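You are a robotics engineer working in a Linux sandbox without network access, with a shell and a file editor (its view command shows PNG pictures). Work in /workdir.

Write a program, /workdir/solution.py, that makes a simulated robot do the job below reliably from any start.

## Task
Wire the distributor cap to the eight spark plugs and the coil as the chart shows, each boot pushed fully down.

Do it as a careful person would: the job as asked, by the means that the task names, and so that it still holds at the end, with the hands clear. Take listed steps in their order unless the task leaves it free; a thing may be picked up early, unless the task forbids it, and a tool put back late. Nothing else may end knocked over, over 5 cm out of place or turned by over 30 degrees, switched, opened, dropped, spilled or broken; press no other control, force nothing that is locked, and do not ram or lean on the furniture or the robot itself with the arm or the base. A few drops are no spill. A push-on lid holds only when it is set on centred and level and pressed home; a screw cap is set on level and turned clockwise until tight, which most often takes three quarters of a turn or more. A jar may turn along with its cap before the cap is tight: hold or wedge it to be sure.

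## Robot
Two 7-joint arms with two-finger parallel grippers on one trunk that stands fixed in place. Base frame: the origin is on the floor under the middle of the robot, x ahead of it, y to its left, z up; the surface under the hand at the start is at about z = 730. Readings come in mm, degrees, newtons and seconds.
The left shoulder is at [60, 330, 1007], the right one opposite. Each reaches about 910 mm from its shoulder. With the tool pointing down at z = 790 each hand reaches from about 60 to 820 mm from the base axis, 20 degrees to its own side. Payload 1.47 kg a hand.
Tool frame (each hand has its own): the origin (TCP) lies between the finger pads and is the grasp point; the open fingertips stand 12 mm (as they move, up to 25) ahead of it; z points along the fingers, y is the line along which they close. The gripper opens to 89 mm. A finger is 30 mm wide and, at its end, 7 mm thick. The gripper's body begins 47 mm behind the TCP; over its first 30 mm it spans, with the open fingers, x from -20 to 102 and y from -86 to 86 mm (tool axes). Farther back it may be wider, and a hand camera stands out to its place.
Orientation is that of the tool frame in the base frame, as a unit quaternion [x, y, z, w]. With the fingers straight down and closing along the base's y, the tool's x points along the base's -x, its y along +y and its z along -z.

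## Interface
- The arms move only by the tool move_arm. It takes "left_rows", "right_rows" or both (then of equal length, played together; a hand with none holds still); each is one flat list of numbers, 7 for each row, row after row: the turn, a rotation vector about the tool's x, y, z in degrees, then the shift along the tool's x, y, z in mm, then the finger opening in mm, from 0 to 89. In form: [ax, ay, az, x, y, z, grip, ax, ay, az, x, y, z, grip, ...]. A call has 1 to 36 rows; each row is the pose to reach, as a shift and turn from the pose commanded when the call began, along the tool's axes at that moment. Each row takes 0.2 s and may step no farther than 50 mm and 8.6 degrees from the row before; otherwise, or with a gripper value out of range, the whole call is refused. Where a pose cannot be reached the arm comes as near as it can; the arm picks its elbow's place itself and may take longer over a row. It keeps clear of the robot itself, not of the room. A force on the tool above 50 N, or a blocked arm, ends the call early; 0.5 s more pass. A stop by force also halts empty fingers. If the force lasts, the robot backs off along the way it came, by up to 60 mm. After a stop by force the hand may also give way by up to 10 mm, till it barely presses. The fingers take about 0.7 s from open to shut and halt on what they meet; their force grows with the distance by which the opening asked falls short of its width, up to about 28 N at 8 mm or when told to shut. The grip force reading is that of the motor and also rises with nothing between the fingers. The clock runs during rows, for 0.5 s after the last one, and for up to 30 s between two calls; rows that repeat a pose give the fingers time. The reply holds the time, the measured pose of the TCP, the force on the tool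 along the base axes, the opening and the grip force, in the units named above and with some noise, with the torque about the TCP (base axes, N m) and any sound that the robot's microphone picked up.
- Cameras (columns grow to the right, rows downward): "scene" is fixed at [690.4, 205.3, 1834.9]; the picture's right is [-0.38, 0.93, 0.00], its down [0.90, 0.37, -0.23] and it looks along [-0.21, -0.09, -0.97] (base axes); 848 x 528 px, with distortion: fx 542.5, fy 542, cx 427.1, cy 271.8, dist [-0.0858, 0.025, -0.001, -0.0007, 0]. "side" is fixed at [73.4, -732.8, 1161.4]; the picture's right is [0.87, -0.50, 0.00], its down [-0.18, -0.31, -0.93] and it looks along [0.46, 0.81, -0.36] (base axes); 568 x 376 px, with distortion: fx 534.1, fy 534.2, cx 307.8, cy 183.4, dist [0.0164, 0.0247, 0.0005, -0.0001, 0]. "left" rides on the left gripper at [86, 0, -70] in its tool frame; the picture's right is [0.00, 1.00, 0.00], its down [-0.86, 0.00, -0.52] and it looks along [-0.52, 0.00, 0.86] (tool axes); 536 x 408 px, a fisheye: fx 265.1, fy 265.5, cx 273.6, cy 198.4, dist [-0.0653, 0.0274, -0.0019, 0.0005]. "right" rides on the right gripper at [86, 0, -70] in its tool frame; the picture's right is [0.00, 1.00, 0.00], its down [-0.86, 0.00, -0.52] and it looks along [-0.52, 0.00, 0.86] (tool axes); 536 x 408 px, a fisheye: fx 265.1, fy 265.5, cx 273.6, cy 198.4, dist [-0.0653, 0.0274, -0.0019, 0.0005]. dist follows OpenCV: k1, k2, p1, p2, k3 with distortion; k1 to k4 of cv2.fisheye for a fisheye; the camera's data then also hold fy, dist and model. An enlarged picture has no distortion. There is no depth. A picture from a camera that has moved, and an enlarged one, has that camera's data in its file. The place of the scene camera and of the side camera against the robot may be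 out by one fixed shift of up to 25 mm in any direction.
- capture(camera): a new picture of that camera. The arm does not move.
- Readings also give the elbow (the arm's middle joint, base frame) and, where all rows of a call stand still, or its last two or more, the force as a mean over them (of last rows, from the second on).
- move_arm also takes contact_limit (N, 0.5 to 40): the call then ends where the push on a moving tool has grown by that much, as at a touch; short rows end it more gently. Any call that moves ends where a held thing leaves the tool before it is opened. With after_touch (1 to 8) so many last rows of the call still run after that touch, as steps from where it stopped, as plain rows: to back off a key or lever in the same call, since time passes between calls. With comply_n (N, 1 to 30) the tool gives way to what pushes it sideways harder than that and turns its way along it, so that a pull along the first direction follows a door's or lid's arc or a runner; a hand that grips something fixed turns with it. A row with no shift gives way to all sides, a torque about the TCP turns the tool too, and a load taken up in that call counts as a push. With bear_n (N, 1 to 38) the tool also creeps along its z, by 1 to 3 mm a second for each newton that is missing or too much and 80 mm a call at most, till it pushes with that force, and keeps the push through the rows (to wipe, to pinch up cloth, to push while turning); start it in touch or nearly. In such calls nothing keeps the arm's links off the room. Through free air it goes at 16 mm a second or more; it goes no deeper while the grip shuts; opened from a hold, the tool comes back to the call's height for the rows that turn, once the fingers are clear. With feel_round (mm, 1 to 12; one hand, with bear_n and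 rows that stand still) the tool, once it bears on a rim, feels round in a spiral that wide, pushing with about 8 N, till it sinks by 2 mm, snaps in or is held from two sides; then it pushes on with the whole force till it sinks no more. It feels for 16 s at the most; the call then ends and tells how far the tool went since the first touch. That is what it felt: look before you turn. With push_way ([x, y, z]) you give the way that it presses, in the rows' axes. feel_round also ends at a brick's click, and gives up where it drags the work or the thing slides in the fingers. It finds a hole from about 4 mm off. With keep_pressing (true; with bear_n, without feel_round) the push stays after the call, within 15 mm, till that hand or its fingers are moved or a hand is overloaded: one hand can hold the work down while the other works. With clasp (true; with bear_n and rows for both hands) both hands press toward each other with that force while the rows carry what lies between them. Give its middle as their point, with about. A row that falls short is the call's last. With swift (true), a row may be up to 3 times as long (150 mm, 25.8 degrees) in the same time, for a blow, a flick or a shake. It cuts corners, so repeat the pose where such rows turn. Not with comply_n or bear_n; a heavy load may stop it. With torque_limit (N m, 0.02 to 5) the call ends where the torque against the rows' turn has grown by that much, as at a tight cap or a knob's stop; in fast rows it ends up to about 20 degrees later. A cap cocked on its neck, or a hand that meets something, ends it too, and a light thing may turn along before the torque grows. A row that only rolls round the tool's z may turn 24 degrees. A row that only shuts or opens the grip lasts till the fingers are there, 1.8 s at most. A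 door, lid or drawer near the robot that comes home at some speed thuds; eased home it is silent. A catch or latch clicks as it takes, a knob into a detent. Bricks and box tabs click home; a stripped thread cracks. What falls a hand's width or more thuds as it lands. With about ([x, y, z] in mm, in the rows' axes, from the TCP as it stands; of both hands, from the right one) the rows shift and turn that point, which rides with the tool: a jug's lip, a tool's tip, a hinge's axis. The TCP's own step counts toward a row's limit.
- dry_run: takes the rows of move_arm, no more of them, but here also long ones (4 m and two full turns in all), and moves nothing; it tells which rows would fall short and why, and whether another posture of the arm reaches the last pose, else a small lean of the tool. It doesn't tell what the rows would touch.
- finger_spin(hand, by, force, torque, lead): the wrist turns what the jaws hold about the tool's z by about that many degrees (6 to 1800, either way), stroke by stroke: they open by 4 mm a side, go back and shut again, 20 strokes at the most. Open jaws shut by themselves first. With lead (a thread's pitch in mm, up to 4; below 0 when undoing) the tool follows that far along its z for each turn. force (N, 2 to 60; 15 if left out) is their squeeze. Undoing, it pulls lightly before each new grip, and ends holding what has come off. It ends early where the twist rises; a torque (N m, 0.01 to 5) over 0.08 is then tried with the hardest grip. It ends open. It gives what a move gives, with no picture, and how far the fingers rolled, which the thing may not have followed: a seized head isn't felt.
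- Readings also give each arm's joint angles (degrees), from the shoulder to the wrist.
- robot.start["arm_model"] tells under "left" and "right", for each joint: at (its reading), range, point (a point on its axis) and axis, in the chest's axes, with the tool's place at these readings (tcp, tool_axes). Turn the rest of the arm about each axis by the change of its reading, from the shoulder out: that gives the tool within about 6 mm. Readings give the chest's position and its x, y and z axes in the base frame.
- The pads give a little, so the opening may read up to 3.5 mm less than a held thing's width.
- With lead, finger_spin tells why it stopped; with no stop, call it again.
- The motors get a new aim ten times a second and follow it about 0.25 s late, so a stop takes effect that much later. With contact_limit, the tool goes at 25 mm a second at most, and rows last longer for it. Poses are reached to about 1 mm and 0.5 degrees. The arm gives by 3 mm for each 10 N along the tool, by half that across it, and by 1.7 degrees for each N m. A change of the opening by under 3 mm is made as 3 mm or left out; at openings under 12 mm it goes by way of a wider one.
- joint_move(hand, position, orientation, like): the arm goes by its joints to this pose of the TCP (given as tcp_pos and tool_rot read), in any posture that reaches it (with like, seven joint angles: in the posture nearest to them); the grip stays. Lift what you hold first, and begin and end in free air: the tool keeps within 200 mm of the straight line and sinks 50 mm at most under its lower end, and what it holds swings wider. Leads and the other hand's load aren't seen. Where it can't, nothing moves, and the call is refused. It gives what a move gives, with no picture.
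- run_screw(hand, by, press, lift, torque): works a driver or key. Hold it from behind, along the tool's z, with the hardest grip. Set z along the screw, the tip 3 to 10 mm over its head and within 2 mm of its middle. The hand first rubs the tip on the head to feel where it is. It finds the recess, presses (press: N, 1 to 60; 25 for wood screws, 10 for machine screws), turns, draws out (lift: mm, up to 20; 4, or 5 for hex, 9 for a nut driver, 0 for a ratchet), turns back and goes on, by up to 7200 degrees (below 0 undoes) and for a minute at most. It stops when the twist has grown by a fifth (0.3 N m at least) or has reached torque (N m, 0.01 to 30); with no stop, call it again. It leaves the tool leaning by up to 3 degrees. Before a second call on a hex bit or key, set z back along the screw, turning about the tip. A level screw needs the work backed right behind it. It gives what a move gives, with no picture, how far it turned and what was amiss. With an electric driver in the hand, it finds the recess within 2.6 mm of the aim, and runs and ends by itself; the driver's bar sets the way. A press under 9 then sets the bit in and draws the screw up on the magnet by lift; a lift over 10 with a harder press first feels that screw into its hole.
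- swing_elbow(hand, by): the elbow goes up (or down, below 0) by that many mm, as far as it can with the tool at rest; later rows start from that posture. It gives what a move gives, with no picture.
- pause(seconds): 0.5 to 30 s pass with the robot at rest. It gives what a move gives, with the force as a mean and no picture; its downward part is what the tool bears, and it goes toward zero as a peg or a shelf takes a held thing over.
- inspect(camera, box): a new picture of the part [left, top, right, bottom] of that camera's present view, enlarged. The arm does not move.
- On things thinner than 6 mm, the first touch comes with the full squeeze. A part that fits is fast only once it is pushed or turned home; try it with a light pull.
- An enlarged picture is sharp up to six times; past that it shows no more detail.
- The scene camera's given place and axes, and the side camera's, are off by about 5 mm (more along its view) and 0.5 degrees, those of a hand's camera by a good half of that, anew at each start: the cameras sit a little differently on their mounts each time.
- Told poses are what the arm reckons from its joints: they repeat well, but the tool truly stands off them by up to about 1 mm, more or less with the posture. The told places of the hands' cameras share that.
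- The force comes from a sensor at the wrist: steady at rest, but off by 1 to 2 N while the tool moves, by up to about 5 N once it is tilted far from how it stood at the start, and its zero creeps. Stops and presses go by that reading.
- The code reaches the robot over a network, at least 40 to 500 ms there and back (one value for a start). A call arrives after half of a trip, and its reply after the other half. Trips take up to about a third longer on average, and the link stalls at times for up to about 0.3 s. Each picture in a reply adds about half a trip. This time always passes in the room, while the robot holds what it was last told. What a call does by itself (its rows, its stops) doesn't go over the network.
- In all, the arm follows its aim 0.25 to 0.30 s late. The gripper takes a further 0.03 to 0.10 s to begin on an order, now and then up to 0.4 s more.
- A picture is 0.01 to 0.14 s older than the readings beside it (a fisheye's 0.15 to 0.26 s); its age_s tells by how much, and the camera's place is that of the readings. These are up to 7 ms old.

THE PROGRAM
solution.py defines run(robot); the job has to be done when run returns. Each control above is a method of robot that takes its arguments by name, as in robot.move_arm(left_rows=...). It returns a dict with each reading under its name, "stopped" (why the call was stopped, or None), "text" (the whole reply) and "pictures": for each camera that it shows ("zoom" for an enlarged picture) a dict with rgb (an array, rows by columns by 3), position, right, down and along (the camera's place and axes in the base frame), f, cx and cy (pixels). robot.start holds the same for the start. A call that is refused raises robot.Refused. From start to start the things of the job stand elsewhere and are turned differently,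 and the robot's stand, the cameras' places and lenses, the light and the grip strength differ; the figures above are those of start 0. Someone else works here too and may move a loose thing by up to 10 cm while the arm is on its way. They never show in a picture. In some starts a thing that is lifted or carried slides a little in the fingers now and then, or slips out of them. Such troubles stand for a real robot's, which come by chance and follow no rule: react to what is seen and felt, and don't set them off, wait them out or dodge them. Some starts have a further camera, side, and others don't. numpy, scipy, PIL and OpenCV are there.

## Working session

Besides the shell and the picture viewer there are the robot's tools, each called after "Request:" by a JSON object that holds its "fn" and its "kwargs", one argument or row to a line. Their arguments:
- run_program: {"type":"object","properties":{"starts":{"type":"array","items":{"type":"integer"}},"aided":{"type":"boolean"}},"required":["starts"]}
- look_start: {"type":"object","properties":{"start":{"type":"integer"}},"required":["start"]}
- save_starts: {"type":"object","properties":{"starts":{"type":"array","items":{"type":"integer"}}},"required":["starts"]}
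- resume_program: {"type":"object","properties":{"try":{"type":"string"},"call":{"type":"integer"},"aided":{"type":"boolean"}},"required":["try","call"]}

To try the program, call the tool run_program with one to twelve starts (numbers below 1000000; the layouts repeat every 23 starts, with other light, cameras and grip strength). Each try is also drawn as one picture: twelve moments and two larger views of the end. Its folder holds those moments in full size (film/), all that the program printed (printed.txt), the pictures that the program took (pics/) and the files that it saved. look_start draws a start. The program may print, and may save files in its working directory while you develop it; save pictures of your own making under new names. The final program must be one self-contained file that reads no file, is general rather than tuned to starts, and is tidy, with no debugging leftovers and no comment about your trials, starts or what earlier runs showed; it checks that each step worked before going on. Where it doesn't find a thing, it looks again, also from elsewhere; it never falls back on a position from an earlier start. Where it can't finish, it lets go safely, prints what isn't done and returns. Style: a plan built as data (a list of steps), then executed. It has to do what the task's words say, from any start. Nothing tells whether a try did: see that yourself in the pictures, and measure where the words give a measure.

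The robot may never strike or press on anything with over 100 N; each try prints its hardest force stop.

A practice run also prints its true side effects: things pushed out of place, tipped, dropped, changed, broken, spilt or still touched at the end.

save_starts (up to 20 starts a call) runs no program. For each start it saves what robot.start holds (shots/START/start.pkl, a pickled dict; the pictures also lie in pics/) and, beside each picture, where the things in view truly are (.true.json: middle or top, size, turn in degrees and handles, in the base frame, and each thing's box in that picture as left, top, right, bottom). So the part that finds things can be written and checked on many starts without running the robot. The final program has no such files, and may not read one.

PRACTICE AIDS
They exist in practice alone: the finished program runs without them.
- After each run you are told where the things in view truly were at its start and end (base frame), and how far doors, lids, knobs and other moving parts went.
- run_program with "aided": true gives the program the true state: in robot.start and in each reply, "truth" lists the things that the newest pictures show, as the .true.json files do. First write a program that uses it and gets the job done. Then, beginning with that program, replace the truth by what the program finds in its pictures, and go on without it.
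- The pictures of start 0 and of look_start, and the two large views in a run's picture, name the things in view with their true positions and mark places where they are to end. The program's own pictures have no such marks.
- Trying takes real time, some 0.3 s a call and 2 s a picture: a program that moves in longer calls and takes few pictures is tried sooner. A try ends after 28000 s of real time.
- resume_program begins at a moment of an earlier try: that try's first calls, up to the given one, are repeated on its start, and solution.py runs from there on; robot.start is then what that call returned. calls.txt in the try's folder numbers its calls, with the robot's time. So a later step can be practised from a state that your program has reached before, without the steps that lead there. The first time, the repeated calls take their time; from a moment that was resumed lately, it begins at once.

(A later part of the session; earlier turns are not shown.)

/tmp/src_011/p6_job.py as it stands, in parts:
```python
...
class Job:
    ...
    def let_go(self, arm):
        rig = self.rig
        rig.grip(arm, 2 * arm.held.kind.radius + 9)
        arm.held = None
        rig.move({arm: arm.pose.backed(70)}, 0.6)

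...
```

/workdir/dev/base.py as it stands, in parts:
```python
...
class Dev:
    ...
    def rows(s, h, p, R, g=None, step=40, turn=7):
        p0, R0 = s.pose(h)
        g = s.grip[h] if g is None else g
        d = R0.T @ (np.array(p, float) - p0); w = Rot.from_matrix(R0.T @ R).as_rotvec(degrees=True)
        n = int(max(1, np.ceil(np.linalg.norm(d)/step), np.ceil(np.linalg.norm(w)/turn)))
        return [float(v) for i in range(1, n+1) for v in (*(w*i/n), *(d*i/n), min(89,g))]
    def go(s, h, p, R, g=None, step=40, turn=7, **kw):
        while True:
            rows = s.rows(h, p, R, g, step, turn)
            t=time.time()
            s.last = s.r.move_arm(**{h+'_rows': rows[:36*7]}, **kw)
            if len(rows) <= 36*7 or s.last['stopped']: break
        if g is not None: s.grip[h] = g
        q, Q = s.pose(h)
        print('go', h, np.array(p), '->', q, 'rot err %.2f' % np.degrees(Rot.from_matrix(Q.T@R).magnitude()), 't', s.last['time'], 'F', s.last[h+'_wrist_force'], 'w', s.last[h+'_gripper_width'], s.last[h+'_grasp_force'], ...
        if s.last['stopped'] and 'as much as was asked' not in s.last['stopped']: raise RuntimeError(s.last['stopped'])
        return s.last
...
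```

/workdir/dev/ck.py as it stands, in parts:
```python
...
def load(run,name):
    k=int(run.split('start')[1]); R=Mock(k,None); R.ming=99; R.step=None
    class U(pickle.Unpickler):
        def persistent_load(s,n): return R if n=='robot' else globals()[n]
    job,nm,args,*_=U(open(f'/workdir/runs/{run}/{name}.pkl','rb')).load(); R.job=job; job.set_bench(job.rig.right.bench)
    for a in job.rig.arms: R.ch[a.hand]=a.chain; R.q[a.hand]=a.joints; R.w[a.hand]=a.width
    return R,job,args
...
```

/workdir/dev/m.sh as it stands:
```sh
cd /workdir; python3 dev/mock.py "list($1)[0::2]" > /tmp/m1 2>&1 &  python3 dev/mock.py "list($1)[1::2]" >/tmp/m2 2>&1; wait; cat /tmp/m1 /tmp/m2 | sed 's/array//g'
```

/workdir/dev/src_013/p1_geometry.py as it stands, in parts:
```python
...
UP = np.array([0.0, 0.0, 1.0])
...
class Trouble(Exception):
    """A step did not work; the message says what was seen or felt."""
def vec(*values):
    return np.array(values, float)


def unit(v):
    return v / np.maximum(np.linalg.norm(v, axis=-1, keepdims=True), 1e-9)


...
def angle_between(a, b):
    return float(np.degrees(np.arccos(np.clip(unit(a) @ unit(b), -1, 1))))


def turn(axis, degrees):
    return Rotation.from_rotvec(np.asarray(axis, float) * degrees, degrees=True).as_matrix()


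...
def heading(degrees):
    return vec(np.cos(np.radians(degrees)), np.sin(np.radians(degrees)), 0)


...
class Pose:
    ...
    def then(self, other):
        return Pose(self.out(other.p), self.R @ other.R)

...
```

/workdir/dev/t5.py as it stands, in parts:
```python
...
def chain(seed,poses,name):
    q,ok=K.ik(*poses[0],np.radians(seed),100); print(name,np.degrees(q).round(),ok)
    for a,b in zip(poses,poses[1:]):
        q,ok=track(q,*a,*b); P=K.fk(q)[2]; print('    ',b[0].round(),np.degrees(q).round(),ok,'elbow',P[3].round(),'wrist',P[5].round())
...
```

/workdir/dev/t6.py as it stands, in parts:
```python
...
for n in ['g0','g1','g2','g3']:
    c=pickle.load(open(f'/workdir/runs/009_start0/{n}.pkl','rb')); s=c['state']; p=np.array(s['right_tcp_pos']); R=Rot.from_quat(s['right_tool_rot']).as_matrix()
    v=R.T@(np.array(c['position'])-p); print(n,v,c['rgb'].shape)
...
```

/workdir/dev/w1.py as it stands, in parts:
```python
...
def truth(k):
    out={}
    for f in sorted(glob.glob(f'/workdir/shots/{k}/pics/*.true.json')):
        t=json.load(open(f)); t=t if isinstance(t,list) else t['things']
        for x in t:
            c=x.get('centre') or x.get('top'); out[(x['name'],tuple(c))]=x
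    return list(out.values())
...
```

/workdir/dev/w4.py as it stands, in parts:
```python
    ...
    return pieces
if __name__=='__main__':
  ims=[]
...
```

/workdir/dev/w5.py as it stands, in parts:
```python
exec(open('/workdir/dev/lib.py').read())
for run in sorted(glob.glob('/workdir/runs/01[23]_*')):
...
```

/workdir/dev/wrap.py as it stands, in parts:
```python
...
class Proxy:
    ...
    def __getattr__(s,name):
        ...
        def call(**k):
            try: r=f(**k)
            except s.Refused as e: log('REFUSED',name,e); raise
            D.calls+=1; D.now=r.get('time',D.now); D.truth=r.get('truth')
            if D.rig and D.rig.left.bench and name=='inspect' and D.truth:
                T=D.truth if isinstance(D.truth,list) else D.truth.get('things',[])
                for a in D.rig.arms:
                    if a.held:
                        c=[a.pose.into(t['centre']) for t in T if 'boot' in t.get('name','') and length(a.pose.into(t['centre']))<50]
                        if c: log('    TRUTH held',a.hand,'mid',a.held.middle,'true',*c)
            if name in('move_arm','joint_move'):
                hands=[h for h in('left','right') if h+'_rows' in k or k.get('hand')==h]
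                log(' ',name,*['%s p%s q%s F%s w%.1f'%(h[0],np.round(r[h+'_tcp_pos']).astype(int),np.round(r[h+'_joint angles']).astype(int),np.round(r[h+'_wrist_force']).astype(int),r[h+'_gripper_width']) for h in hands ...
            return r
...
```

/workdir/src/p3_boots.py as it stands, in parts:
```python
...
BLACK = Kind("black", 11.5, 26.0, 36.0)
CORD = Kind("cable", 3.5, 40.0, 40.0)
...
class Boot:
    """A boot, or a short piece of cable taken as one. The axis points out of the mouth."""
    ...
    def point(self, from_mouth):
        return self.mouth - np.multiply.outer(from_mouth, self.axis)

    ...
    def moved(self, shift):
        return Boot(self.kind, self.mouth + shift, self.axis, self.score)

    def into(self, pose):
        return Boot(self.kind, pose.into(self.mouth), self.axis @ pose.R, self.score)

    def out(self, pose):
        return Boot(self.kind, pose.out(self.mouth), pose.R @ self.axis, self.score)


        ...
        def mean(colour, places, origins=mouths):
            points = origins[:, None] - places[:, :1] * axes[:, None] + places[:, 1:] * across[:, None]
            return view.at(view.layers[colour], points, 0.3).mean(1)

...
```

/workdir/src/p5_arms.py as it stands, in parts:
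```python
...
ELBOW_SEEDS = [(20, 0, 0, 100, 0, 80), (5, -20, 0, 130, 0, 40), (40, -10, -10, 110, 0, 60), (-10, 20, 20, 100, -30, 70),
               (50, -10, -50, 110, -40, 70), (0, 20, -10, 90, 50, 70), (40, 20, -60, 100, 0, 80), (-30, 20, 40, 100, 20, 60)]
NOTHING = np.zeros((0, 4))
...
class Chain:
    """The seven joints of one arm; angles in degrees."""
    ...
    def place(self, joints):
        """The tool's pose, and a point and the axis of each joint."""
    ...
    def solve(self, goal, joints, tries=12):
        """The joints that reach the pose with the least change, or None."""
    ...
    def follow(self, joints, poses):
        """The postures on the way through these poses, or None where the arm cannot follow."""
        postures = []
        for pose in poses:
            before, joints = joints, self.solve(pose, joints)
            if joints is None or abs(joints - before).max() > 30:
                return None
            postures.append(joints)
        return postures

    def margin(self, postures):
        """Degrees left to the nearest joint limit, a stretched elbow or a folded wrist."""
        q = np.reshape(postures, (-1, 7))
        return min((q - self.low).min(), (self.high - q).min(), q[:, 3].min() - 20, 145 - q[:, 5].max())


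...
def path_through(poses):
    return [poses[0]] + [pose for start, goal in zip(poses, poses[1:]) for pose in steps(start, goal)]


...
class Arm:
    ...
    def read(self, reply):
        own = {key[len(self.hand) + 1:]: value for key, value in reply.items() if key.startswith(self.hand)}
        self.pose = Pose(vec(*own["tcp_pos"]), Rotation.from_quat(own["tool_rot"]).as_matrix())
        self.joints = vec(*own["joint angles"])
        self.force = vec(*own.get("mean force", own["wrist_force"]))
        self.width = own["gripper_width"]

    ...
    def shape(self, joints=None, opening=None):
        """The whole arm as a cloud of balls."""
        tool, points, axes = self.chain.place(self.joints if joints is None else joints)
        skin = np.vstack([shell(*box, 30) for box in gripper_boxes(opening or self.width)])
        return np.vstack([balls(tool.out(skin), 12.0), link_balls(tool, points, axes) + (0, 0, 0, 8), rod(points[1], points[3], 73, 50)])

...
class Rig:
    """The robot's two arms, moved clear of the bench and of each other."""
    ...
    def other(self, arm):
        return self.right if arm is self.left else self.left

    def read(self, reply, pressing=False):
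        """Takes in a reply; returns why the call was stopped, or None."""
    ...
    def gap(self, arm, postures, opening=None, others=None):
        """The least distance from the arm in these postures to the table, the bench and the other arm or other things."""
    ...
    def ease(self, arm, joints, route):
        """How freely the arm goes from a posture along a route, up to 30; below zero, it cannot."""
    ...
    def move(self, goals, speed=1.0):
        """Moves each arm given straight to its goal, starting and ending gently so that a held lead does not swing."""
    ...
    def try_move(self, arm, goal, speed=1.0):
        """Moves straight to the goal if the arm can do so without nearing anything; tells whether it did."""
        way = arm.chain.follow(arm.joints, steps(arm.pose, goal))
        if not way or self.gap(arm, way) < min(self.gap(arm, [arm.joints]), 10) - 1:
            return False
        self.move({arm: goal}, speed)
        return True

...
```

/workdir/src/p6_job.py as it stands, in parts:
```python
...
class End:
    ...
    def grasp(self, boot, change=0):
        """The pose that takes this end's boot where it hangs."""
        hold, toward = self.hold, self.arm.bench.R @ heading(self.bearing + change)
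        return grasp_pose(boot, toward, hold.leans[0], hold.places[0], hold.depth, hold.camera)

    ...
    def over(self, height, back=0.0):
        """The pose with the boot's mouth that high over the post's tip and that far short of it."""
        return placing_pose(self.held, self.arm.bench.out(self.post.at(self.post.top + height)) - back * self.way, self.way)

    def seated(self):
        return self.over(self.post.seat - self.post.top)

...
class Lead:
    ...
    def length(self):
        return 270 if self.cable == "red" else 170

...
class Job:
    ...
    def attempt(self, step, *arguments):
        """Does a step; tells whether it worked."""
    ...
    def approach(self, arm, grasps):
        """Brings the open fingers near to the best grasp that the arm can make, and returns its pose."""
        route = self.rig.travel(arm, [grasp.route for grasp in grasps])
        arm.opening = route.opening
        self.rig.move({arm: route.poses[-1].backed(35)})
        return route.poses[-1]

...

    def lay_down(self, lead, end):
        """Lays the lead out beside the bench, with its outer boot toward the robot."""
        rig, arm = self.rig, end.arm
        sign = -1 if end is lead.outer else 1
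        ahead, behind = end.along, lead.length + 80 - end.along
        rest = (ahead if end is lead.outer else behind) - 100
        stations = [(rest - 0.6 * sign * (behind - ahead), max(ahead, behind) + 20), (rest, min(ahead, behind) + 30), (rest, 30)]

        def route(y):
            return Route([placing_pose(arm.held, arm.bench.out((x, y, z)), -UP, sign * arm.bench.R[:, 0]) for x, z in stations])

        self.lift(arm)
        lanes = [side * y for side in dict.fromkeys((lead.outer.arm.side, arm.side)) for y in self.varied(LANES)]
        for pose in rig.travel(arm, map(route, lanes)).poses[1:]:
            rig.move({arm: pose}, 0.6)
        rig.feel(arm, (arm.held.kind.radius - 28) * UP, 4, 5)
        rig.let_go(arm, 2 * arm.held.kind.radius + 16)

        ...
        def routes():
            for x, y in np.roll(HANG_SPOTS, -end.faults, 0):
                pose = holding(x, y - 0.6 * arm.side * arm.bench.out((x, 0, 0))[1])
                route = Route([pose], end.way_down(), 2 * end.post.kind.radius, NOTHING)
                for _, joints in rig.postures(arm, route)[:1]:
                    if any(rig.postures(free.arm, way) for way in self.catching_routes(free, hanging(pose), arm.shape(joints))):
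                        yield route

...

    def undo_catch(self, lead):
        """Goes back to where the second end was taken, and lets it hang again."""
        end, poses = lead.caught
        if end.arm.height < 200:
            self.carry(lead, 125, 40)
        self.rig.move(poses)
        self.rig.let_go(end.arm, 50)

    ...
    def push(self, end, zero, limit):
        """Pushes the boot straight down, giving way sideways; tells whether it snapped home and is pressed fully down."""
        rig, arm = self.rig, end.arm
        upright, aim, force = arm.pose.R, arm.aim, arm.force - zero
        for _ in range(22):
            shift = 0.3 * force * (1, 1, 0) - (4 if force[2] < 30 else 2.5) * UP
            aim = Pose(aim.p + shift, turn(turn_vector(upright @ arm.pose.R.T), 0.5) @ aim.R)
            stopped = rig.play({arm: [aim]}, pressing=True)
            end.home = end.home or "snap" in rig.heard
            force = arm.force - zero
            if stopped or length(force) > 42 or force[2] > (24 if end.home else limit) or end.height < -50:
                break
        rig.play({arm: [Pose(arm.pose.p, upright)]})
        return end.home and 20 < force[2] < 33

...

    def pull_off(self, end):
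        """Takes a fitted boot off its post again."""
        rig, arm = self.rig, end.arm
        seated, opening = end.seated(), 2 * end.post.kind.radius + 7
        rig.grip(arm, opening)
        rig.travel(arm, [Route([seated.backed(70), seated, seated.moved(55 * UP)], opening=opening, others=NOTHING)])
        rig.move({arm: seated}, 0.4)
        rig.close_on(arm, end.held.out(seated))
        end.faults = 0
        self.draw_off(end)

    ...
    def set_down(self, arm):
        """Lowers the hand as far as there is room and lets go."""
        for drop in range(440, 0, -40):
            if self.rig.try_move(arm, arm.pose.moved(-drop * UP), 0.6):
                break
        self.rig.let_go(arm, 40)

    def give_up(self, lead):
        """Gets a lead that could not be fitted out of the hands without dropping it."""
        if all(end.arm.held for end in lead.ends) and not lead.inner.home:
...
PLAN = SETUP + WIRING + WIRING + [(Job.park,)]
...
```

```bash
cd /workdir && python3 - <<'E'
s=open('src/p6_job.py').read()
s=s.replace(" or end.height < -50:",":")
s=s.replace('''        route = self.rig.travel(arm, [grasp.route for grasp in grasps])
''','''        arm.opening = 40
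        route = self.rig.travel(arm, [grasp.route for grasp in grasps])
''')
s=s.replace('''        for drop in range(440, 0, -40):
            if self.rig.try_move(arm, arm.pose.moved(-drop * UP), 0.6):
                break
        self.rig.let_go(arm, 40)
''','''        try:
            for drop in range(440, 0, -40):
                if self.rig.try_move(arm, arm.pose.moved(-drop * UP), 0.6):
                    break
        finally:
            self.rig.let_go(arm, 40)
''')
open('src/p6_job.py','w').write(s)
E
cat > dev/mock.py <<'E'
"""kinematics-only stand-in for the robot; perception replaced by made-up truth. env: V verbose, X explain, SLIP rate, CORD rate, SWAY rate, N leads"""
exec(open('/workdir/dev/lib.py').read())
import traceback, collections
VERB=os.environ.get('V'); ENV=lambda k,d=0: float(os.environ.get(k,d))
def log(*a):
    if VERB: print(*a)
def where(n=2): return [f.name for f in traceback.extract_stack() if 'p6' in f.filename][-n:]
class Mock:
    class Refused(Exception): pass
    def __init__(s,k,rng):
        s.start=pickle.load(open(f'/workdir/shots/{k%23}/start.pkl','rb')); s.ch={h:Chain(s.start,h) for h in('left','right')}; s.rng=rng
        s.q={h:vec(*s.start[h+'_joint angles']) for h in s.ch}; s.w={h:88.8 for h in s.ch}; s.t=0; s.jm=0; s.jmh=[]; s.minm=99; s.calls=0; s.why=None; s.has={h:16 for h in s.ch}; s.ming=99; s.where=None; s.short=[]
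    def rep(s):
        r=dict(stopped=None,text='heard: snap',time=s.t)
        for h in s.ch:
            P=s.ch[h].place(s.q[h])[0]; r.update({h+'_tcp_pos':P.p,h+'_tool_rot':Rotation.from_matrix(P.R).as_quat(),h+'_joint angles':s.q[h],h+'_wrist_force':[0,0,0],h+'_gripper_width':max(s.w[h],s.has[h]),h+'_grasp_force':28})
        return r
    def move_arm(s,**k):
        s.calls+=1; hs=[h for h in s.ch if h+'_rows' in k]; P={h:s.ch[h].place(s.q[h])[0] for h in hs}; rows={h:np.reshape(k[h+'_rows'],(-1,7)) for h in hs}
        for h in hs:
            d=np.diff(np.vstack([np.zeros(7),rows[h]]),axis=0); assert len(d)<=36 and length(d[:,:3]).max()<8.6 and length(d[:,3:6]).max()<50,d
        for i in range(len(rows[hs[0]])):
            for h in hs:
                r=rows[h][i]; q=s.ch[h].solve(P[h].then(Pose(r[3:6],turn(r[:3],1))),s.q[h],30); s.w[h]=r[6]
                if q is None: log('SHORT',h,s.q[h]); s.short.append(where(1)[0]); return s.rep()
                s.q[h]=q; s.minm=min(s.minm,s.ch[h].margin(q))
            s.t+=.2
            if len(hs)==2 or i%2==0: s.check(hs)
        for h in hs:
            if getattr(s.job.rig,h).held and s.rng and s.rng.random()<ENV('SLIP'): s.has[h]=s.rng.choice([0,0,6]) if s.has[h]>6 else 0; log('SLIP',h,s.has[h],where())
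        s.t+=.7; log('  move',where(1),*[(h,s.ch[h].place(s.q[h])[0].p.round(),s.q[h].round()) for h in hs]); return s.rep()
    def check(s,hs):
        rig=s.job.rig
        for h in hs:
            a=getattr(rig,h); o=rig.other(a); keep=a.things,a.bench; a.things=a.things[:1]*0; a.bench=Pose(np.zeros(3),np.eye(3))
            g=12+rig.gap(a,[s.q[h]],max(s.w[h],16),o.shape(s.q[o.hand],max(s.w[o.hand],16))); a.things,a.bench=keep
            if g<s.ming: s.ming=g; s.where=where()+[s.step]
    def joint_move(s,hand,position,orientation,like):
        s.q[hand]=vec(*like); s.t+=4; s.jm+=1; s.calls+=1; log('  JM',where(1),hand,np.round(position),np.round(like))
        if getattr(s.job.rig,hand).held: s.jmh.append(where(1)[0][:2]+s.step[-1][-1])
        return s.rep()
    def pause(s,seconds): s.t+=seconds+.2; s.waits=getattr(s,'waits',0)+(seconds>20); return s.rep()
def explain(rig,arm,route):
    poses=route.poses
    print('   EXPLAIN',arm.hand,'from',arm.pose.p.round(),arm.joints.round(),'to',[(p.p.round(),p.R[:,2],p.R[:,0]) for p in poses[:1]],len(poses),len(route.later),'other',rig.other(arm).pose.p.round(),where(9))
    for seed in ELBOW_SEEDS[:4]:
        g=min([vec(*seed,w) for w in(-130,-45,45,130)],key=lambda j:arm.chain.place(j)[0].gap(poses[0])[1]); q=arm.chain.solve(poses[0],g,40)
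        if q is None: print('      no ik'); continue
        P=arm.chain.follow(q,path_through(list(poses)+list(route.later)))
        if P is None: print('      ',q.round(),'cannot follow'); continue
        print('      ',q.round(),P[-1].round(),'margin %.0f ease %.1f gap %.1f alone %.1f swing %.0f'%(arm.chain.margin(P),rig.ease(arm,q,route),rig.gap(arm,P,route.opening),rig.gap(arm,P,route.opening,NOTHING),rig.gap(arm,np.linspace(arm.joints,q,20))))
_travel=Rig.travel
def travel(rig,arm,routes):
    if os.environ.get('X'): routes=list(routes)
    try: return _travel(rig,arm,routes)
    except Trouble:
        if os.environ.get('X'):
            if routes: explain(rig,arm,routes[0])
            else: print('no routes',where(9))
        raise
Rig.travel=travel
_close=Rig.close_on
def close_on(rig,arm,boot): rig.robot.has[arm.hand]=6 if boot.kind is CORD else 16; _close(rig,arm,boot)
Rig.close_on=close_on
class FakeView:
    pose=Pose(np.zeros(3),np.eye(3)); rgb=1
    def pixels(s,p): return np.zeros(2)
    def scale(s,p): return 1
def trial(k):
    global table_gains,rough_bench,adjust_bench,first_tower,find_boots,fit_boot,trace,neck_shift,clutter_round,at_height,print
    rng=np.random.default_rng(k); R=Mock(k,rng)
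    cx,cy,yaw=rng.uniform(415,555),rng.uniform(-110,170),rng.uniform(-16,16)
    if k<8: cx,cy,yaw=(415,555)[k&1],(-110,170)[k>>1&1],(-16,16)[k>>2]
    E=Pose(vec(cx,cy,730),turn(UP,yaw)); job=R.job=Job(R); rig=job.rig; R.pics=0; tr=[]
    def look(arm,target,radius,aspect=1):
        R.pics+=1; cam=arm.pose.then(arm.mount)
        if angle_between(target-cam.p,cam.R[:,2])>58: raise Trouble('camera')
        return FakeView()
    rig.look=look; clutter_round=lambda *a: np.zeros((0,4)); neck_shift=lambda *a:0.0; at_height=lambda v,b,h:b
    table_gains=lambda v:1; rough_bench=lambda *a:E; adjust_bench=lambda *a:(E,Pose(np.zeros(3),np.eye(3))); first_tower=lambda *a:157.5
    fit_boot=lambda v,b,*a,**k:Boot(b.kind,b.mouth,b.axis,.5 if 'watch' in where() and len(v)>1 and rng.random()<ENV('SWAY') else 1)
    trace=lambda v,b,c,t:b.point(b.kind.length+np.arange(0,200,10))-6*UP
    st={}
    def find_boots(views,kind,cable,places,axes=None,most=8):
        m=E.into(places.mean(0)); size=np.ptp(places,axis=0)
        if m[2]>150: 
            a=unit(vec(*rng.normal(size=2)*.1,-1)); return [Boot(kind,places.mean(0)+rng.uniform(-15,15,3)+kind.length*a,a,1)]
        if size.max()>100:
            Y=rng.uniform(185,430) if cable=='red' else rng.uniform(380,530); X=rng.uniform(-150,20) if Y>200 else rng.uniform(-150,-90); a=heading(180+rng.uniform(-20,20)*(Y>230))
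            if cable=='red' and rng.random()<ENV('CORD'): Y=rng.uniform(170,178); X=rng.uniform(-50,20); a=heading(180+rng.uniform(0,6)*np.sign(m[1]))
            if kind is BLACK and cable=='red': return []
            st['b']=Boot(kind,vec(X,np.sign(m[1])*Y,kind.radius)+a*kind.length/2,a,1).out(E); log('boot',X,Y)
            if cable=='yellow': return [st['b'],Boot(kind,st['b'].mouth-240*st['b'].axis,-st['b'].axis,1)]
        b=st['b']
        if size.max()<100 and length(b.middle-places.mean(0))>100: b=Boot(kind,b.mouth-240*b.axis,-b.axis,1)
        return [b]
    def enter(end): rig.move({end.arm:end.over(3)}); rig.move({end.arm:end.seated().moved(-6*UP)}); rig.move({end.arm:end.seated()}); return 0
    def push(end,*a): end.home=end.home or rng.random()>=ENV('NOSNAP'); return end.home
    job.enter=enter; job.push=push
    import builtins
    def _p(*a): tr.append(a[0][:70].replace('the ','')); log('!!',*a)
    steps_=collections.Counter(); _ns=job.next_step
    def ns(lead): r=_ns(lead); steps_[r[0].__name__]+=1; log('--',r[0].__name__); return r
    job.next_step=ns
    _att=job.attempt
    def att(step,*a):
        global print
        try: step(*a); return True
        except Trouble as e: _p('%s %s: %s'%(R.step[-1:],step.__name__,e)); job.troubles+=1; return False
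    job.attempt=att
    t=time.time()
    for action,*args in PLAN[:4+int(ENV('N',99))]:
        R.step=args; log('==',action.__name__,args)
        if not any(job.attempt(action,job,*args) for _ in range(3)): break
    print(k,E.p[:2].round(),round(yaw),'done',sum(l.done for l in job.leads.values()),'t %.0f calls %d jm %d %s pics %d minmargin %.0f mingap %.0f %s cpu %.0f'%(R.t,R.calls,R.jm,R.jmh,R.pics,R.minm,R.ming,R.where if R.ming<20 else '',time.time()-t),
          {k:v for k,v in steps_.items() if k in('lay_down','pull_off','undo_catch')} or '',R.short or '',getattr(R,'waits',0) or '',dict(collections.Counter(x for x in tr if 'slipped' not in x)) or '',flush=True)
if __name__=='__main__':
    for k in eval(sys.argv[1]): trial(k)
E
time bash dev/m.sh "range(12)"
```

```text
0 [ 415. -110.] -16 done 9 t 721 calls 351 jm 17 [] pics 132 minmargin 11 mingap 19 ['watch', 'views_of', ['yellow', 'coil', 'centre']] cpu 33    
2 [415. 170.] -16 done 9 t 734 calls 351 jm 22 ['ha3', 'ha1', 'ha2'] pics 132 minmargin 4 mingap 23  cpu 34    
4 [ 415. -110.] 16 done 9 t 736 calls 352 jm 23 ['hae', 'ha1'] pics 132 minmargin 6 mingap 17 ['fit_inner', 'carry', ['red', 'plug 2', 'tower 2']] cpu 34    
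6 [415. 170.] 16 done 9 t 720 calls 351 jm 17 ['ha1'] pics 132 minmargin 9 mingap 22  cpu 33    
8 [461. 166.] -6 done 9 t 734 calls 351 jm 19 ['ha3'] pics 132 minmargin 2 mingap 18 ['fit_inner', 'carry', ['red', 'plug 7', 'tower 7']] cpu 35    
10 [549. -52.] 11 done 9 t 718 calls 351 jm 21 [] pics 132 minmargin 6 mingap 28  cpu 33    
1 [ 555. -110.] -16 done 9 t 747 calls 359 jm 29 [] pics 132 minmargin 3 mingap 23  cpu 40    
3 [555. 170.] -16 done 9 t 751 calls 357 jm 27 [] pics 132 minmargin 4 mingap 20  cpu 42    
5 [ 555. -110.] 16 done 9 t 743 calls 356 jm 24 ['hae'] pics 132 minmargin 5 mingap 32  cpu 37    
7 [555. 170.] 16 done 9 t 731 calls 352 jm 22 ['hae'] pics 132 minmargin 8 mingap 22  cpu 36    
9 [537. -30.] 3 done 9 t 731 calls 351 jm 18 [] pics 132 minmargin 10 mingap 33  cpu 34    
11 [433.  30.] 3 done 9 t 724 calls 351 jm 20 [] pics 132 minmargin 10 mingap 20  cpu 35    
real	3m44.679s
user	7m4.573s
sys	0m0.637s
```

```bash
cd /workdir && time CORD=0.4 SWAY=0.5 bash dev/m.sh "range(8)"
```

```text
0 [ 415. -110.] -16 done 9 t 1029 calls 458 jm 26 [] pics 182 minmargin 6 mingap 32  cpu 46 {'lay_down': 3}   
2 [415. 170.] -16 done 9 t 896 calls 397 jm 34 ['ha3', 'ha1'] pics 164 minmargin 1 mingap 23  cpu 49    
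4 [ 415. -110.] 16 done 9 t 955 calls 421 jm 29 ['ha1'] pics 173 minmargin 1 mingap 17 ['watch', 'views_of', ['red', 'plug 2', 'tower 2']] cpu 46 {'lay_down': 1}   
6 [415. 170.] 16 done 9 t 826 calls 383 jm 23 [] pics 157 minmargin 4 mingap 19 ['watch', 'views_of', ['yellow', 'coil', 'centre']] cpu 39    
1 [ 555. -110.] -16 done 9 t 1068 calls 467 jm 41 [] pics 178 minmargin 5 mingap 23  cpu 48 {'lay_down': 4}   
3 [555. 170.] -16 done 9 t 985 calls 429 jm 41 [] pics 168 minmargin 3 mingap 29  cpu 64 {'lay_down': 1}   {"['tower 8'] catch: left arm finds no free way": 1}
5 [ 555. -110.] 16 done 9 t 958 calls 427 jm 33 ['ha3'] pics 175 minmargin 4 mingap 28  cpu 49 {'lay_down': 1}   {"['centre'] pick: right arm finds no free way": 1}
7 [555. 170.] 16 done 9 t 922 calls 407 jm 37 ['ha3'] pics 165 minmargin 4 mingap 33  cpu 46    
real	3m26.877s
user	6m25.653s
sys	0m0.578s
```

```bash
cd /workdir && time SLIP=0.04 bash dev/m.sh "range(8)"
```

```text
0 [ 415. -110.] -16 done 9 t 905 calls 431 jm 22 [] pics 159 minmargin 5 mingap -17 ['watch', 'views_of', ['yellow', 'coil', 'centre']] cpu 68 {'pull_off': 1, 'undo_catch': 1}   
2 [415. 170.] -16 done 9 t 1039 calls 495 jm 28 ['ha3', 'ha3', 'ha3', 'ha3', 'ha1'] pics 181 minmargin 4 mingap -8 ['wire', 'fit', ['yellow', 'coil', 'centre']] cpu 51 {'undo_catch': 2, 'pull_off': 2}   
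4 [ 415. -110.] 16 done 9 t 821 calls 383 jm 22 ['hae'] pics 145 minmargin 6 mingap 21  cpu 43 {'undo_catch': 1}   
6 [415. 170.] 16 done 9 t 792 calls 385 jm 21 ['ha1'] pics 145 minmargin 8 mingap 27  cpu 38 {'undo_catch': 2}   
1 [ 555. -110.] -16 done 8 t 1257 calls 588 jm 32 ['ha3', 'ha7'] pics 208 minmargin 1 mingap 17 ['watch', 'views_of', ['yellow', 'coil', 'centre']] cpu 89 {'lay_down': 29, 'pull_off': 4, 'undo_catch': 3}   {"['tower 6'] lay_down: right arm finds no free way": 10, "['tower 3'] lay_down: left arm finds no free way": 17, "['tower 7'] lay_down: left arm finds no free way": 5, "['tower 3'] catch: right arm cannot get at tower 3": 4}
3 [555. 170.] -16 done 9 t 1018 calls 482 jm 28 ['la1'] pics 176 minmargin 2 mingap 24  cpu 60 {'lay_down': 10, 'pull_off': 2, 'undo_catch': 1}   {"['tower 8'] catch: left arm finds no free way": 1, "['tower 1'] lay_down: left arm finds no free way": 10}
5 [ 555. -110.] 16 done 9 t 1324 calls 628 jm 39 ['la6', 'hae'] pics 222 minmargin 1 mingap 3 ['wire', 'fit', ['yellow', 'coil', 'centre']] cpu 79 {'pull_off': 4, 'undo_catch': 2, 'lay_down': 2}   {"['centre'] pick: right arm finds no free way": 1}
7 [555. 170.] 16 done 9 t 1021 calls 488 jm 23 ['la4'] pics 183 minmargin 5 mingap 11 ['wire', 'catch', ['yellow', 'coil', 'centre']] cpu 61 {'pull_off': 1, 'lay_down': 10}   {"['tower 2'] lay_down: right arm finds no free way": 10}
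real	4m48.893s
user	8m7.712s
sys	0m0.589s
```

```bash
cd /workdir && sed -i 's/            if g<s.ming: s.ming=g; s.where=where()+\[s.step\]/            if g<s.ming: s.ming=g; s.where=where()+[s.step]; log("MINGAP",round(g),h,s.q[h].round())/' dev/mock.py && (V=1 N=3 SLIP=0.04 python3 dev/mock.py "[0]" > /tmp/a0 2>&1 &  V=1 N=3 SLIP=0.04 python3 dev/mock.py "[2]" > /tmp/a2 2>&1; wait); for f in /tmp/a0 /tmp/a2; do sed -n "/== wire \['yellow/,\$p" $f | sed 's/array//g' | cut -c1-230 | head -90; done
```

```text
== wire ['yellow', 'coil', 'centre']
-- pick
  move ['park'] ('left', ([ 400.,  430., 1080.]), ([ -0., -25., -13., 122.,  -5.,  83., -11.]))
  move ['survey'] ('right', ([ 272., -626.,  997.]), ([-68., -13.,  -1., 126.,  23.,  80., -57.]))
  move ['survey'] ('right', ([ 272., -626.,  997.]), ([-68., -13.,  -1., 126.,  23.,  80., -57.]))
  move ['survey'] ('right', ([ 311., -488., 1020.]), ([-60., -51.,  22., 149.,  18.,  69., -33.]))
boot -65.01771167310001 523.1885740536106
  move ['look_closely'] ('right', ([ 290., -583.,  837.]), ([-85.,  21.,  56., 127., -39.,  83.,  21.]))
  move ['look_closely'] ('right', ([ 265., -656.,  837.]), ([-98.,  39.,  52., 104., -26.,  95., -21.]))
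  move ['approach'] ('right', ([ 274., -618.,  843.]), ([-96.,  25.,  56., 120., -30.,  84.,  -4.]))
  move ['approach'] ('right', ([ 239., -606.,  790.]), ([-99.,  26.,  54., 129., -35.,  75.,  -1.]))
  move ['close_in'] ('right', ([ 220., -599.,  761.]), ([-99.,  28.,  51., 132., -38.,  71.,   0.]))
  move ['close_in'] ('right', ([ 220., -599.,  761.]), ([-99.,  28.,  51., 132., -38.,  71.,   0.]))
  move ['pick'] ('right', ([ 274., -618.,  843.]), ([-96.,  25.,  56., 120., -30.,  84.,  -4.]))
-- catch
  move ['hang'] ('right', ([ 212., -401., 1098.]), ([ -65.,  -57.,    9.,  136.,   19.,  110., -129.]))
  move ['lift'] ('right', ([ 212., -401., 1130.]), ([ -65.,  -54.,    8.,  129.,   19.,  114., -128.]))
  move ['hang'] ('right', ([ 277., -173., 1098.]), ([ -62.,  -77.,   30.,  131.,   50.,  123., -102.]))
  move ['views_of'] ('left', ([ 247.,   16., 1100.]), ([-11., -77.,  38., 143.,  61.,  79., 142.]))
  move ['views_of'] ('left', ([ 247.,   16., 1100.]), ([-11., -77.,  38., 143.,  61.,  79., 142.]))
  JM ['views_of'] left [ 213.  -20. 1096.] [ 48. -43.  25. 142. -12.  51. -94.]
MINGAP 29 left [ 38. -45.  32. 148. -10.  43. -70.]
MINGAP 27 left [ 36. -46.  34. 148.  -9.  42. -64.]
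  move ['views_of'] ('left', ([ 244.,  -15., 1059.]), ([ 36., -46.,  34., 148.,  -9.,  42., -64.]))
  move ['views_of'] ('left', ([ 259.,  -27., 1072.]), ([  59.,  -34.,    9.,  141.,  -22.,   48., -148.]))
MINGAP 18 left [  55.  -26.   16.  137.  -23.   53. -132.]
  move ['catch'] ('left', ([ 261.,  -36., 1046.]), ([  55.,  -26.,   16.,  137.,  -23.,   53., -132.]))
  move ['catch'] ('left', ([296., -44., 985.]), ([  50.,  -19.,   15.,  140.,  -29.,   42., -129.]))
  move ['catch'] ('left', ([296., -44., 985.]), ([  50.,  -19.,   15.,  140.,  -29.,   42., -129.]))
-- fit_inner
MINGAP 15 left [  45.  -10.   17.  134.  -36.   38. -115.]
  move ['carry'] ('left', ([361., -94., 985.]), ([  44.,   -5.,   17.,  129.,  -40.,   37., -106.])) ('right', ([ 504., -197.,  983.]), ([ -92.,  -42.,   73.,  134.,   90.,   99., -125.]))
  move ['carry'] ('left', ([370., -97., 880.]), ([ 42.,   8.,  16., 131., -62.,  28., -85.])) ('right', ([ 507., -188.,  878.]), ([-104.,  -43.,   93.,  137.,   99.,   93., -136.]))
  move ['fit'] ('left', ([ 399., -105.,  872.]), ([ 41.,  12.,  14., 127., -64.,  27., -86.]))
SLIP left 0 ['fit_inner', 'fit']
  move ['fit'] ('left', ([ 399., -105.,  863.]), ([ 42.,  13.,  14., 126., -66.,  26., -84.]))
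!! ['centre'] fit_inner: the lead has slipped in the left hand
  move ['retreat'] ('right', ([ 507., -188.,  923.]), ([ -98.,  -41.,   84.,  137.,   95.,   94., -131.]))
  move ['retreat'] ('left', ([ 399., -105.,  863.]), ([ 42.,  13.,  14., 126., -66.,  26., -84.]))
  move ['retreat'] ('left', ([360., -94., 921.]), ([ 42.,   1.,  18., 132., -52.,  31., -94.]))
-- catch
  move ['park'] ('left', ([ 360.,  -14., 1051.]), ([  45.,  -24.,   11.,  137.,  -27.,   41., -124.]))
  JM ['park'] left [ 400.  430. 1080.] [  9. -26. -20. 122.  -9.  83.  -8.]
  move ['lift'] ('right', ([ 507., -188., 1130.]), ([ -86.,  -40.,   56.,  120.,   84.,  107., -108.]))
  move ['hang'] ('right', ([ 266., -212., 1098.]), ([ -66.,  -77.,   26.,  133.,   46.,  125., -110.]))
  move ['views_of'] ('left', ([ 236.,  -23., 1100.]), ([ -4., -70.,  43., 140.,  58.,  70., 150.]))
  move ['views_of'] ('left', ([ 236.,  -23., 1100.]), ([ -4., -70.,  43., 140.,  58.,  70., 150.]))
  JM ['views_of'] left [ 186.  -15. 1053.] [ 38. -71.  51. 168.  28.  20. -76.]
  move ['views_of'] ('left', ([ 227.,  -22., 1016.]), ([ 25., -66.,  70., 171.,  33.,   2., -63.]))
  move ['views_of'] ('left', ([ 262.,  -57., 1072.]), ([  43.,  -33.,   22.,  140.,   -8.,   40., -155.]))
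  move ['catch'] ('left', ([ 269.,  -56., 1046.]), ([  44.,  -30.,   20.,  142.,   -7.,   37., -159.]))
  move ['catch'] ('left', ([298., -79., 987.]), ([  38.,  -19.,   24.,  143.,  -13.,   25., -154.]))
  move ['catch'] ('left', ([298., -79., 987.]), ([  38.,  -19.,   24.,  143.,  -13.,   25., -154.]))
-- fit_inner
MINGAP 13 left [  23.  -10.   37.  133.  -31.   32. -118.]
  move ['carry'] ('left', ([361., -94., 985.]), ([  21.,   -7.,   40.,  130.,  -36.,   35., -109.])) ('right', ([ 504., -197.,  983.]), ([ -93.,  -43.,   73.,  134.,   91.,  100., -125.]))
  move ['carry'] ('left', ([370., -97., 880.]), ([ 20.,  10.,  39., 131., -66.,  31., -83.])) ('right', ([ 507., -188.,  878.]), ([-104.,  -45.,   92.,  137.,  100.,   95., -136.]))
  move ['fit'] ('left', ([ 399., -105.,  872.]), ([ 20.,  15.,  37., 126., -70.,  32., -83.]))
  move ['fit'] ('left', ([ 399., -105.,  863.]), ([ 20.,  16.,  37., 126., -72.,  32., -81.]))
  move ['fit'] ('left', ([ 399., -105.,  837.]), ([ 22.,  20.,  35., 125., -79.,  32., -76.]))
  move ['fit'] ('left', ([ 399., -105.,  843.]), ([ 22.,  19.,  35., 125., -77.,  32., -77.]))
-- leave
  move ['leave'] ('left', ([ 399., -105.,  843.]), ([ 22.,  19.,  35., 125., -77.,  32., -77.]))
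  move ['leave'] ('left', ([360., -94., 900.]), ([ 19.,   5.,  41., 132., -60.,  31., -88.]))
-- fit
  move ['fit'] ('right', ([ 515., -159.,  870.]), ([-102.,  -46.,   95.,  136.,  104.,   92., -134.]))
SLIP right 0 ['wire', 'fit']
  move ['fit'] ('right', ([ 515., -159.,  861.]), ([-103.,  -47.,   97.,  136.,  105.,   92., -135.]))
!! ['centre'] fit: the lead has slipped in the right hand
  move ['retreat'] ('right', ([ 515., -159.,  861.]), ([-103.,  -47.,   97.,  136.,  105.,   92., -135.]))
  move ['retreat'] ('right', ([ 499., -214.,  901.]), ([-104.,  -44.,   87.,  138.,   95.,   97., -136.]))
-- pull_off
  move ['pull_off'] ('left', ([ 399., -105.,  843.]), ([ 21.,  19.,  36., 125., -77.,  32., -77.]))
  move ['pull_off'] ('left', ([ 399., -105.,  843.]), ([ 21.,  19.,  36., 125., -77.,  32., -77.]))
  move ['draw_off'] ('left', ([ 399., -105.,  898.]), ([ 18.,  11.,  40., 126., -64.,  32., -89.]))
-- catch
  move ['park'] ('right', ([ 400., -430., 1080.]), ([-108.,  -62.,   50.,  117.,   45.,  107.,  -63.]))
  move ['hang'] ('left', ([399., -25., 938.]), ([  13.,  -10.,   36.,  141.,  -39.,   21., -112.]))
  move ['hang'] ('left', ([ 399.,   55., 1018.]), ([  27.,  -29.,   16.,  148.,  -15.,   29., -142.]))
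MINGAP 8 left [  24.  -34.   27.  142.  -25.   50. -140.]
MINGAP -11 left [  23.  -36.   33.  139.  -29.   61. -141.]
MINGAP -17 left [  23.  -36.   36.  138.  -32.   67. -143.]
  move ['hang'] ('left', ([ 337.,   96., 1087.]), ([  23.,  -37.,   37.,  137.,  -32.,   68., -143.]))
MINGAP -17 right [-108.  -61.   49.  116.   44.  108.  -63.]
  move ['views_of'] ('right', ([ 351., -434., 1210.]), ([-110.,  -50.,   39.,   97.,   35.,  121.,  -63.]))
  move ['views_of'] ('right', ([ 332., -418., 1340.]), ([-119.,  -28.,   46.,   56.,   32.,  140.,  -51.]))
  move ['views_of'] ('right', ([ 368., -126., 1071.]), ([ -74.,  -40.,   55.,  127.,   70.,  122., -133.]))
  move ['views_of'] ('right', ([ 368., -126., 1071.]), ([ -74.,  -40.,   55.,  127.,   70.,  122., -133.]))
  move ['views_of'] ('right', ([ 280., -125., 1071.]), ([-55., -91.,  23., 163.,  83., 121., -91.]))
  move ['views_of'] ('right', ([ 296.,  -89., 1025.]), ([ -48.,  -97.,   39.,  171.,  102.,  117., -110.]))
== wire ['yellow', 'coil', 'centre']
-- pick
  JM ['park'] left [ 400.  430. 1080.] [  9. -26. -20. 122.  -9.  83.  -8.]
  move ['survey'] ('right', ([ 272., -346.,  997.]), ([-36., -67.,   2., 162.,  28.,  84., -20.]))
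  move ['survey'] ('right', ([ 272., -346.,  997.]), ([-36., -67.,   2., 162.,  28.,  84., -20.]))
  move ['survey'] ('right', ([ 312., -208., 1020.]), ([-33., -67.,  43., 143.,  32.,  86.,   7.]))
boot -2.6145961979364643 515.4991890483218
  move ['look_closely'] ('right', ([ 346., -293.,  837.]), ([-98., -32., 107., 128.,  16.,  83.,   4.]))
  move ['look_closely'] ('right', ([ 341., -370.,  836.]), ([-132.,  -22.,  113.,  130.,   25.,   85.,  -40.]))
  move ['approach'] ('right', ([ 340., -330.,  843.]), ([-107.,  -18.,  103.,  134.,   16.,   79.,  -12.]))
  move ['approach'] ('right', ([ 303., -327.,  790.]), ([-108.,  -20.,  108.,  143.,   20.,   69.,  -15.]))
  move ['close_in'] ('right', ([ 283., -326.,  761.]), ([-111.,  -23.,  113.,  147.,   24.,   63.,  -17.]))
  move ['close_in'] ('right', ([ 283., -326.,  761.]), ([-111.,  -23.,  113.,  147.,   24.,   63.,  -17.]))
  move ['pick'] ('right', ([ 340., -330.,  843.]), ([-107.,  -18.,  104.,  134.,   16.,   79.,  -12.]))
-- catch
  move ['hang'] ('right', ([ 400., -374.,  973.]), ([-116.,  -19.,  102.,  110.,   10.,  101.,  -16.]))
  move ['hang'] ('right', ([ 212., -121., 1098.]), ([-16., -70.,  26., 137.,  41., 104., -68.]))
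  move ['lift'] ('right', ([ 212., -121., 1130.]), ([-17., -66.,  24., 131.,  39., 106., -67.]))
  move ['hang'] ('right', ([ 231.,  -55., 1098.]), ([-19., -65.,  36., 130.,  48.,  99., -62.]))
  move ['views_of'] ('left', ([ 201.,  134., 1100.]), ([-17., -94.,  17., 152.,  49.,  99., 131.]))
  move ['views_of'] ('left', ([ 201.,  134., 1100.]), ([-17., -94.,  17., 152.,  49.,  99., 131.]))
  JM ['views_of'] left [ 165.   76. 1100.] [  56.  -58.   24.  145.  -11.   74. -117.]
  move ['views_of'] ('left', ([ 210.,   72., 1087.]), ([  50.,  -52.,   20.,  144.,  -11.,   70., -116.]))
MINGAP 20 left [  51.  -53.   19.  144.  -11.   70. -117.]
  move ['views_of'] ('left', ([ 226.,  103., 1087.]), ([  67.,  -67.,   -5.,  154.,  -15.,   63., -156.]))
  move ['catch'] ('left', ([ 211.,   82., 1057.]), ([  56.,  -58.,   14.,  154.,  -12.,   63., -126.]))
  move ['catch'] ('left', ([245.,  70., 997.]), ([  53.,  -52.,   13.,  161.,  -15.,   48., -125.]))
  move ['catch'] ('left', ([245.,  70., 997.]), ([  53.,  -52.,   13.,  161.,  -15.,   48., -125.]))
-- fit_inner
  move ['carry'] ('left', ([363., 147., 985.]), ([ 25., -36.,  21., 152., -26.,  51., -98.])) ('right', ([504.,  82., 982.]), ([ -73.,  -28.,   99.,  121.,  100.,   53., -105.]))
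  move ['carry'] ('left', ([372., 151., 880.]), ([ 14., -23.,  29., 159., -41.,  33., -80.])) ('right', ([507.,  92., 878.]), ([ -85.,  -40.,  114.,  121.,  117.,   58., -117.]))
  move ['fit'] ('left', ([400., 163., 872.]), ([  8., -18.,  29., 157., -48.,  29., -78.]))
  move ['fit'] ('left', ([400., 163., 863.]), ([  6., -17.,  30., 157., -51.,  28., -75.]))
  move ['fit'] ('left', ([400., 163., 837.]), ([  2., -11.,  34., 157., -61.,  27., -66.]))
  move ['fit'] ('left', ([400., 163., 843.]), ([  2., -12.,  33., 157., -59.,  27., -68.]))
-- leave
  move ['leave'] ('left', ([400., 163., 843.]), ([  2., -12.,  33., 157., -59.,  27., -68.]))
  move ['leave'] ('left', ([363., 147., 901.]), ([ 17., -28.,  29., 159., -34.,  36., -85.]))
-- fit
  move ['fit'] ('right', ([515., 121., 870.]), ([ -87.,  -44.,  117.,  116.,  119.,   57., -114.]))
  move ['fit'] ('right', ([515., 121., 860.]), ([ -88.,  -45.,  118.,  116.,  120.,   57., -115.]))
MINGAP 20 right [ -90.  -48.  120.  115.  123.   58. -118.]
  move ['fit'] ('right', ([515., 121., 835.]), ([ -90.,  -48.,  120.,  115.,  123.,   58., -118.]))
SLIP right 0 ['wire', 'fit']
  move ['fit'] ('right', ([515., 121., 840.]), ([ -89.,  -47.,  120.,  116.,  123.,   58., -117.]))
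!! ['centre'] fit: the lead has slipped in the right hand
  move ['retreat'] ('right', ([515., 121., 840.]), ([ -89.,  -47.,  120.,  116.,  123.,   58., -117.]))
  move ['retreat'] ('right', ([500.,  66., 880.]), ([ -84.,  -36.,  111.,  126.,  115.,   58., -119.]))
-- pull_off
  move ['pull_off'] ('left', ([400., 163., 844.]), ([ -0., -13.,  36., 157., -58.,  27., -69.]))
  move ['pull_off'] ('left', ([400., 163., 844.]), ([ -0., -13.,  36., 157., -58.,  27., -69.]))
  move ['draw_off'] ('left', ([400., 163., 899.]), ([  9., -23.,  28., 157., -39.,  32., -87.]))
-- catch
  move ['park'] ('right', ([ 400., -430., 1080.]), ([-73., -35.,  41., 121.,  22.,  88., -39.]))
  move ['lift'] ('left', ([ 400.,  163., 1130.]), ([  20.,  -35.,   17.,  130.,  -21.,   66., -115.]))
  move ['hang'] ('left', ([ 291.,  214., 1087.]), ([  40.,  -62.,   20.,  155.,  -33.,   76., -152.]))
  move ['views_of'] ('right', ([ 322.,   -7., 1071.]), ([ -25.,  -30.,   39.,  134.,   72.,   91., -114.]))
  move ['views_of'] ('right', ([ 322.,   -7., 1071.]), ([ -25.,  -30.,   39.,  134.,   72.,   91., -114.]))
  move ['views_of'] ('right', ([ 235.,   -6., 1071.]), ([ -6., -88.,  39., 162.,  89.,  76., -65.]))
  move ['views_of'] ('right', ([ 222.,   37., 1040.]), ([ -2., -95.,  55., 163., 101.,  68., -51.]))
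  move ['views_of'] ('right', ([ 292.,   29., 1040.]), ([ -34.,  -49.,   51.,  143.,   90.,   97., -109.]))
  move ['catch'] ('right', ([ 249.,   58., 1036.]), ([-13., -80.,  54., 157., 107.,  76., -73.]))
MINGAP 16 right [-18. -77.  66. 152. 117.  71. -74.]
  move ['catch'] ('right', ([264., 114., 997.]), ([-19., -77.,  68., 151., 119.,  71., -75.]))
MINGAP 12 right [-19. -77.  68. 151. 119.  71. -75.]
  move ['catch'] ('right', ([264., 114., 997.]), ([-19., -77.,  68., 151., 119.,  71., -75.]))
-- fit_inner
MINGAP 9 left [  40.  -62.   20.  155.  -33.   75. -151.]
  move ['carry'] ('left', ([363., 147., 986.]), ([  20.,  -37.,   26.,  152.,  -22.,   49., -101.])) ('right', ([506.,  87., 982.]), ([-72., -63.,  83., 122., 119.,  83., -96.]))
  move ['carry'] ('left', ([373., 151., 881.]), ([  8., -25.,  36., 160., -36.,  31., -84.])) ('right', ([508.,  97., 877.]), ([ -76.,  -68.,   96.,  123.,  131.,   80., -103.]))
  move ['fit'] ('left', ([400., 163., 873.]), ([  0., -20.,  37., 158., -44.,  27., -82.]))
  move ['fit'] ('left', ([400., 163., 864.]), ([ -2., -18.,  38., 158., -47.,  26., -79.]))
  move ['fit'] ('left', ([400., 163., 838.]), ([ -9., -13.,  44., 157., -58.,  25., -68.]))
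  move ['fit'] ('left', ([400., 163., 843.]), ([ -8., -14.,  43., 157., -55.,  25., -71.]))
-- leave
  move ['leave'] ('left', ([400., 163., 843.]), ([ -8., -14.,  43., 157., -55.,  25., -71.]))
  move ['leave'] ('left', ([363., 147., 901.]), ([ 12., -29.,  34., 160., -29.,  35., -89.]))
-- fit
MINGAP -1 right [ -76.  -69.   97.  121.  131.   78. -102.]
  move ['fit'] ('right', ([516., 126., 869.]), ([ -77.,  -70.,   98.,  118.,  132.,   77., -101.]))
MINGAP -8 right [ -78.  -70.   99.  118.  133.   77. -102.]
  move ['fit'] ('right', ([517., 126., 860.]), ([ -78.,  -70.,   99.,  118.,  133.,   77., -102.]))
  move ['fit'] ('right', ([517., 126., 834.]), ([ -79.,  -72.,  102.,  117.,  136.,   76., -104.]))
  move ['fit'] ('right', ([517., 126., 840.]), ([ -79.,  -71.,  102.,  117.,  135.,   76., -103.]))
-- leave
  move ['leave'] ('right', ([517., 126., 840.]), ([ -79.,  -71.,  102.,  117.,  135.,   76., -103.]))
  move ['leave'] ('right', ([501.,  71., 880.]), ([ -75.,  -67.,   94.,  128.,  129.,   82., -106.]))
  move ['leave'] ('right', ([ 484.,  -27., 1010.]), ([ -71.,  -60.,   70.,  135.,  108.,   95., -104.]))
  move ['leave'] ('left', ([ 308.,  163., 1031.]), ([  27.,  -51.,   24.,  153.,  -16.,   63., -106.]))
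2 [415. 170.] -16 done 3 t 484 calls 221 jm 16 ['ha3', 'ha3', 'ha3', 'ha3'] pics 88 minmargin 8 mingap -8 ['wire', 'fit', ['yellow', 'coil', 'centre']] cpu 24 {'undo_catch': 1, 'pull_off': 1}   
```

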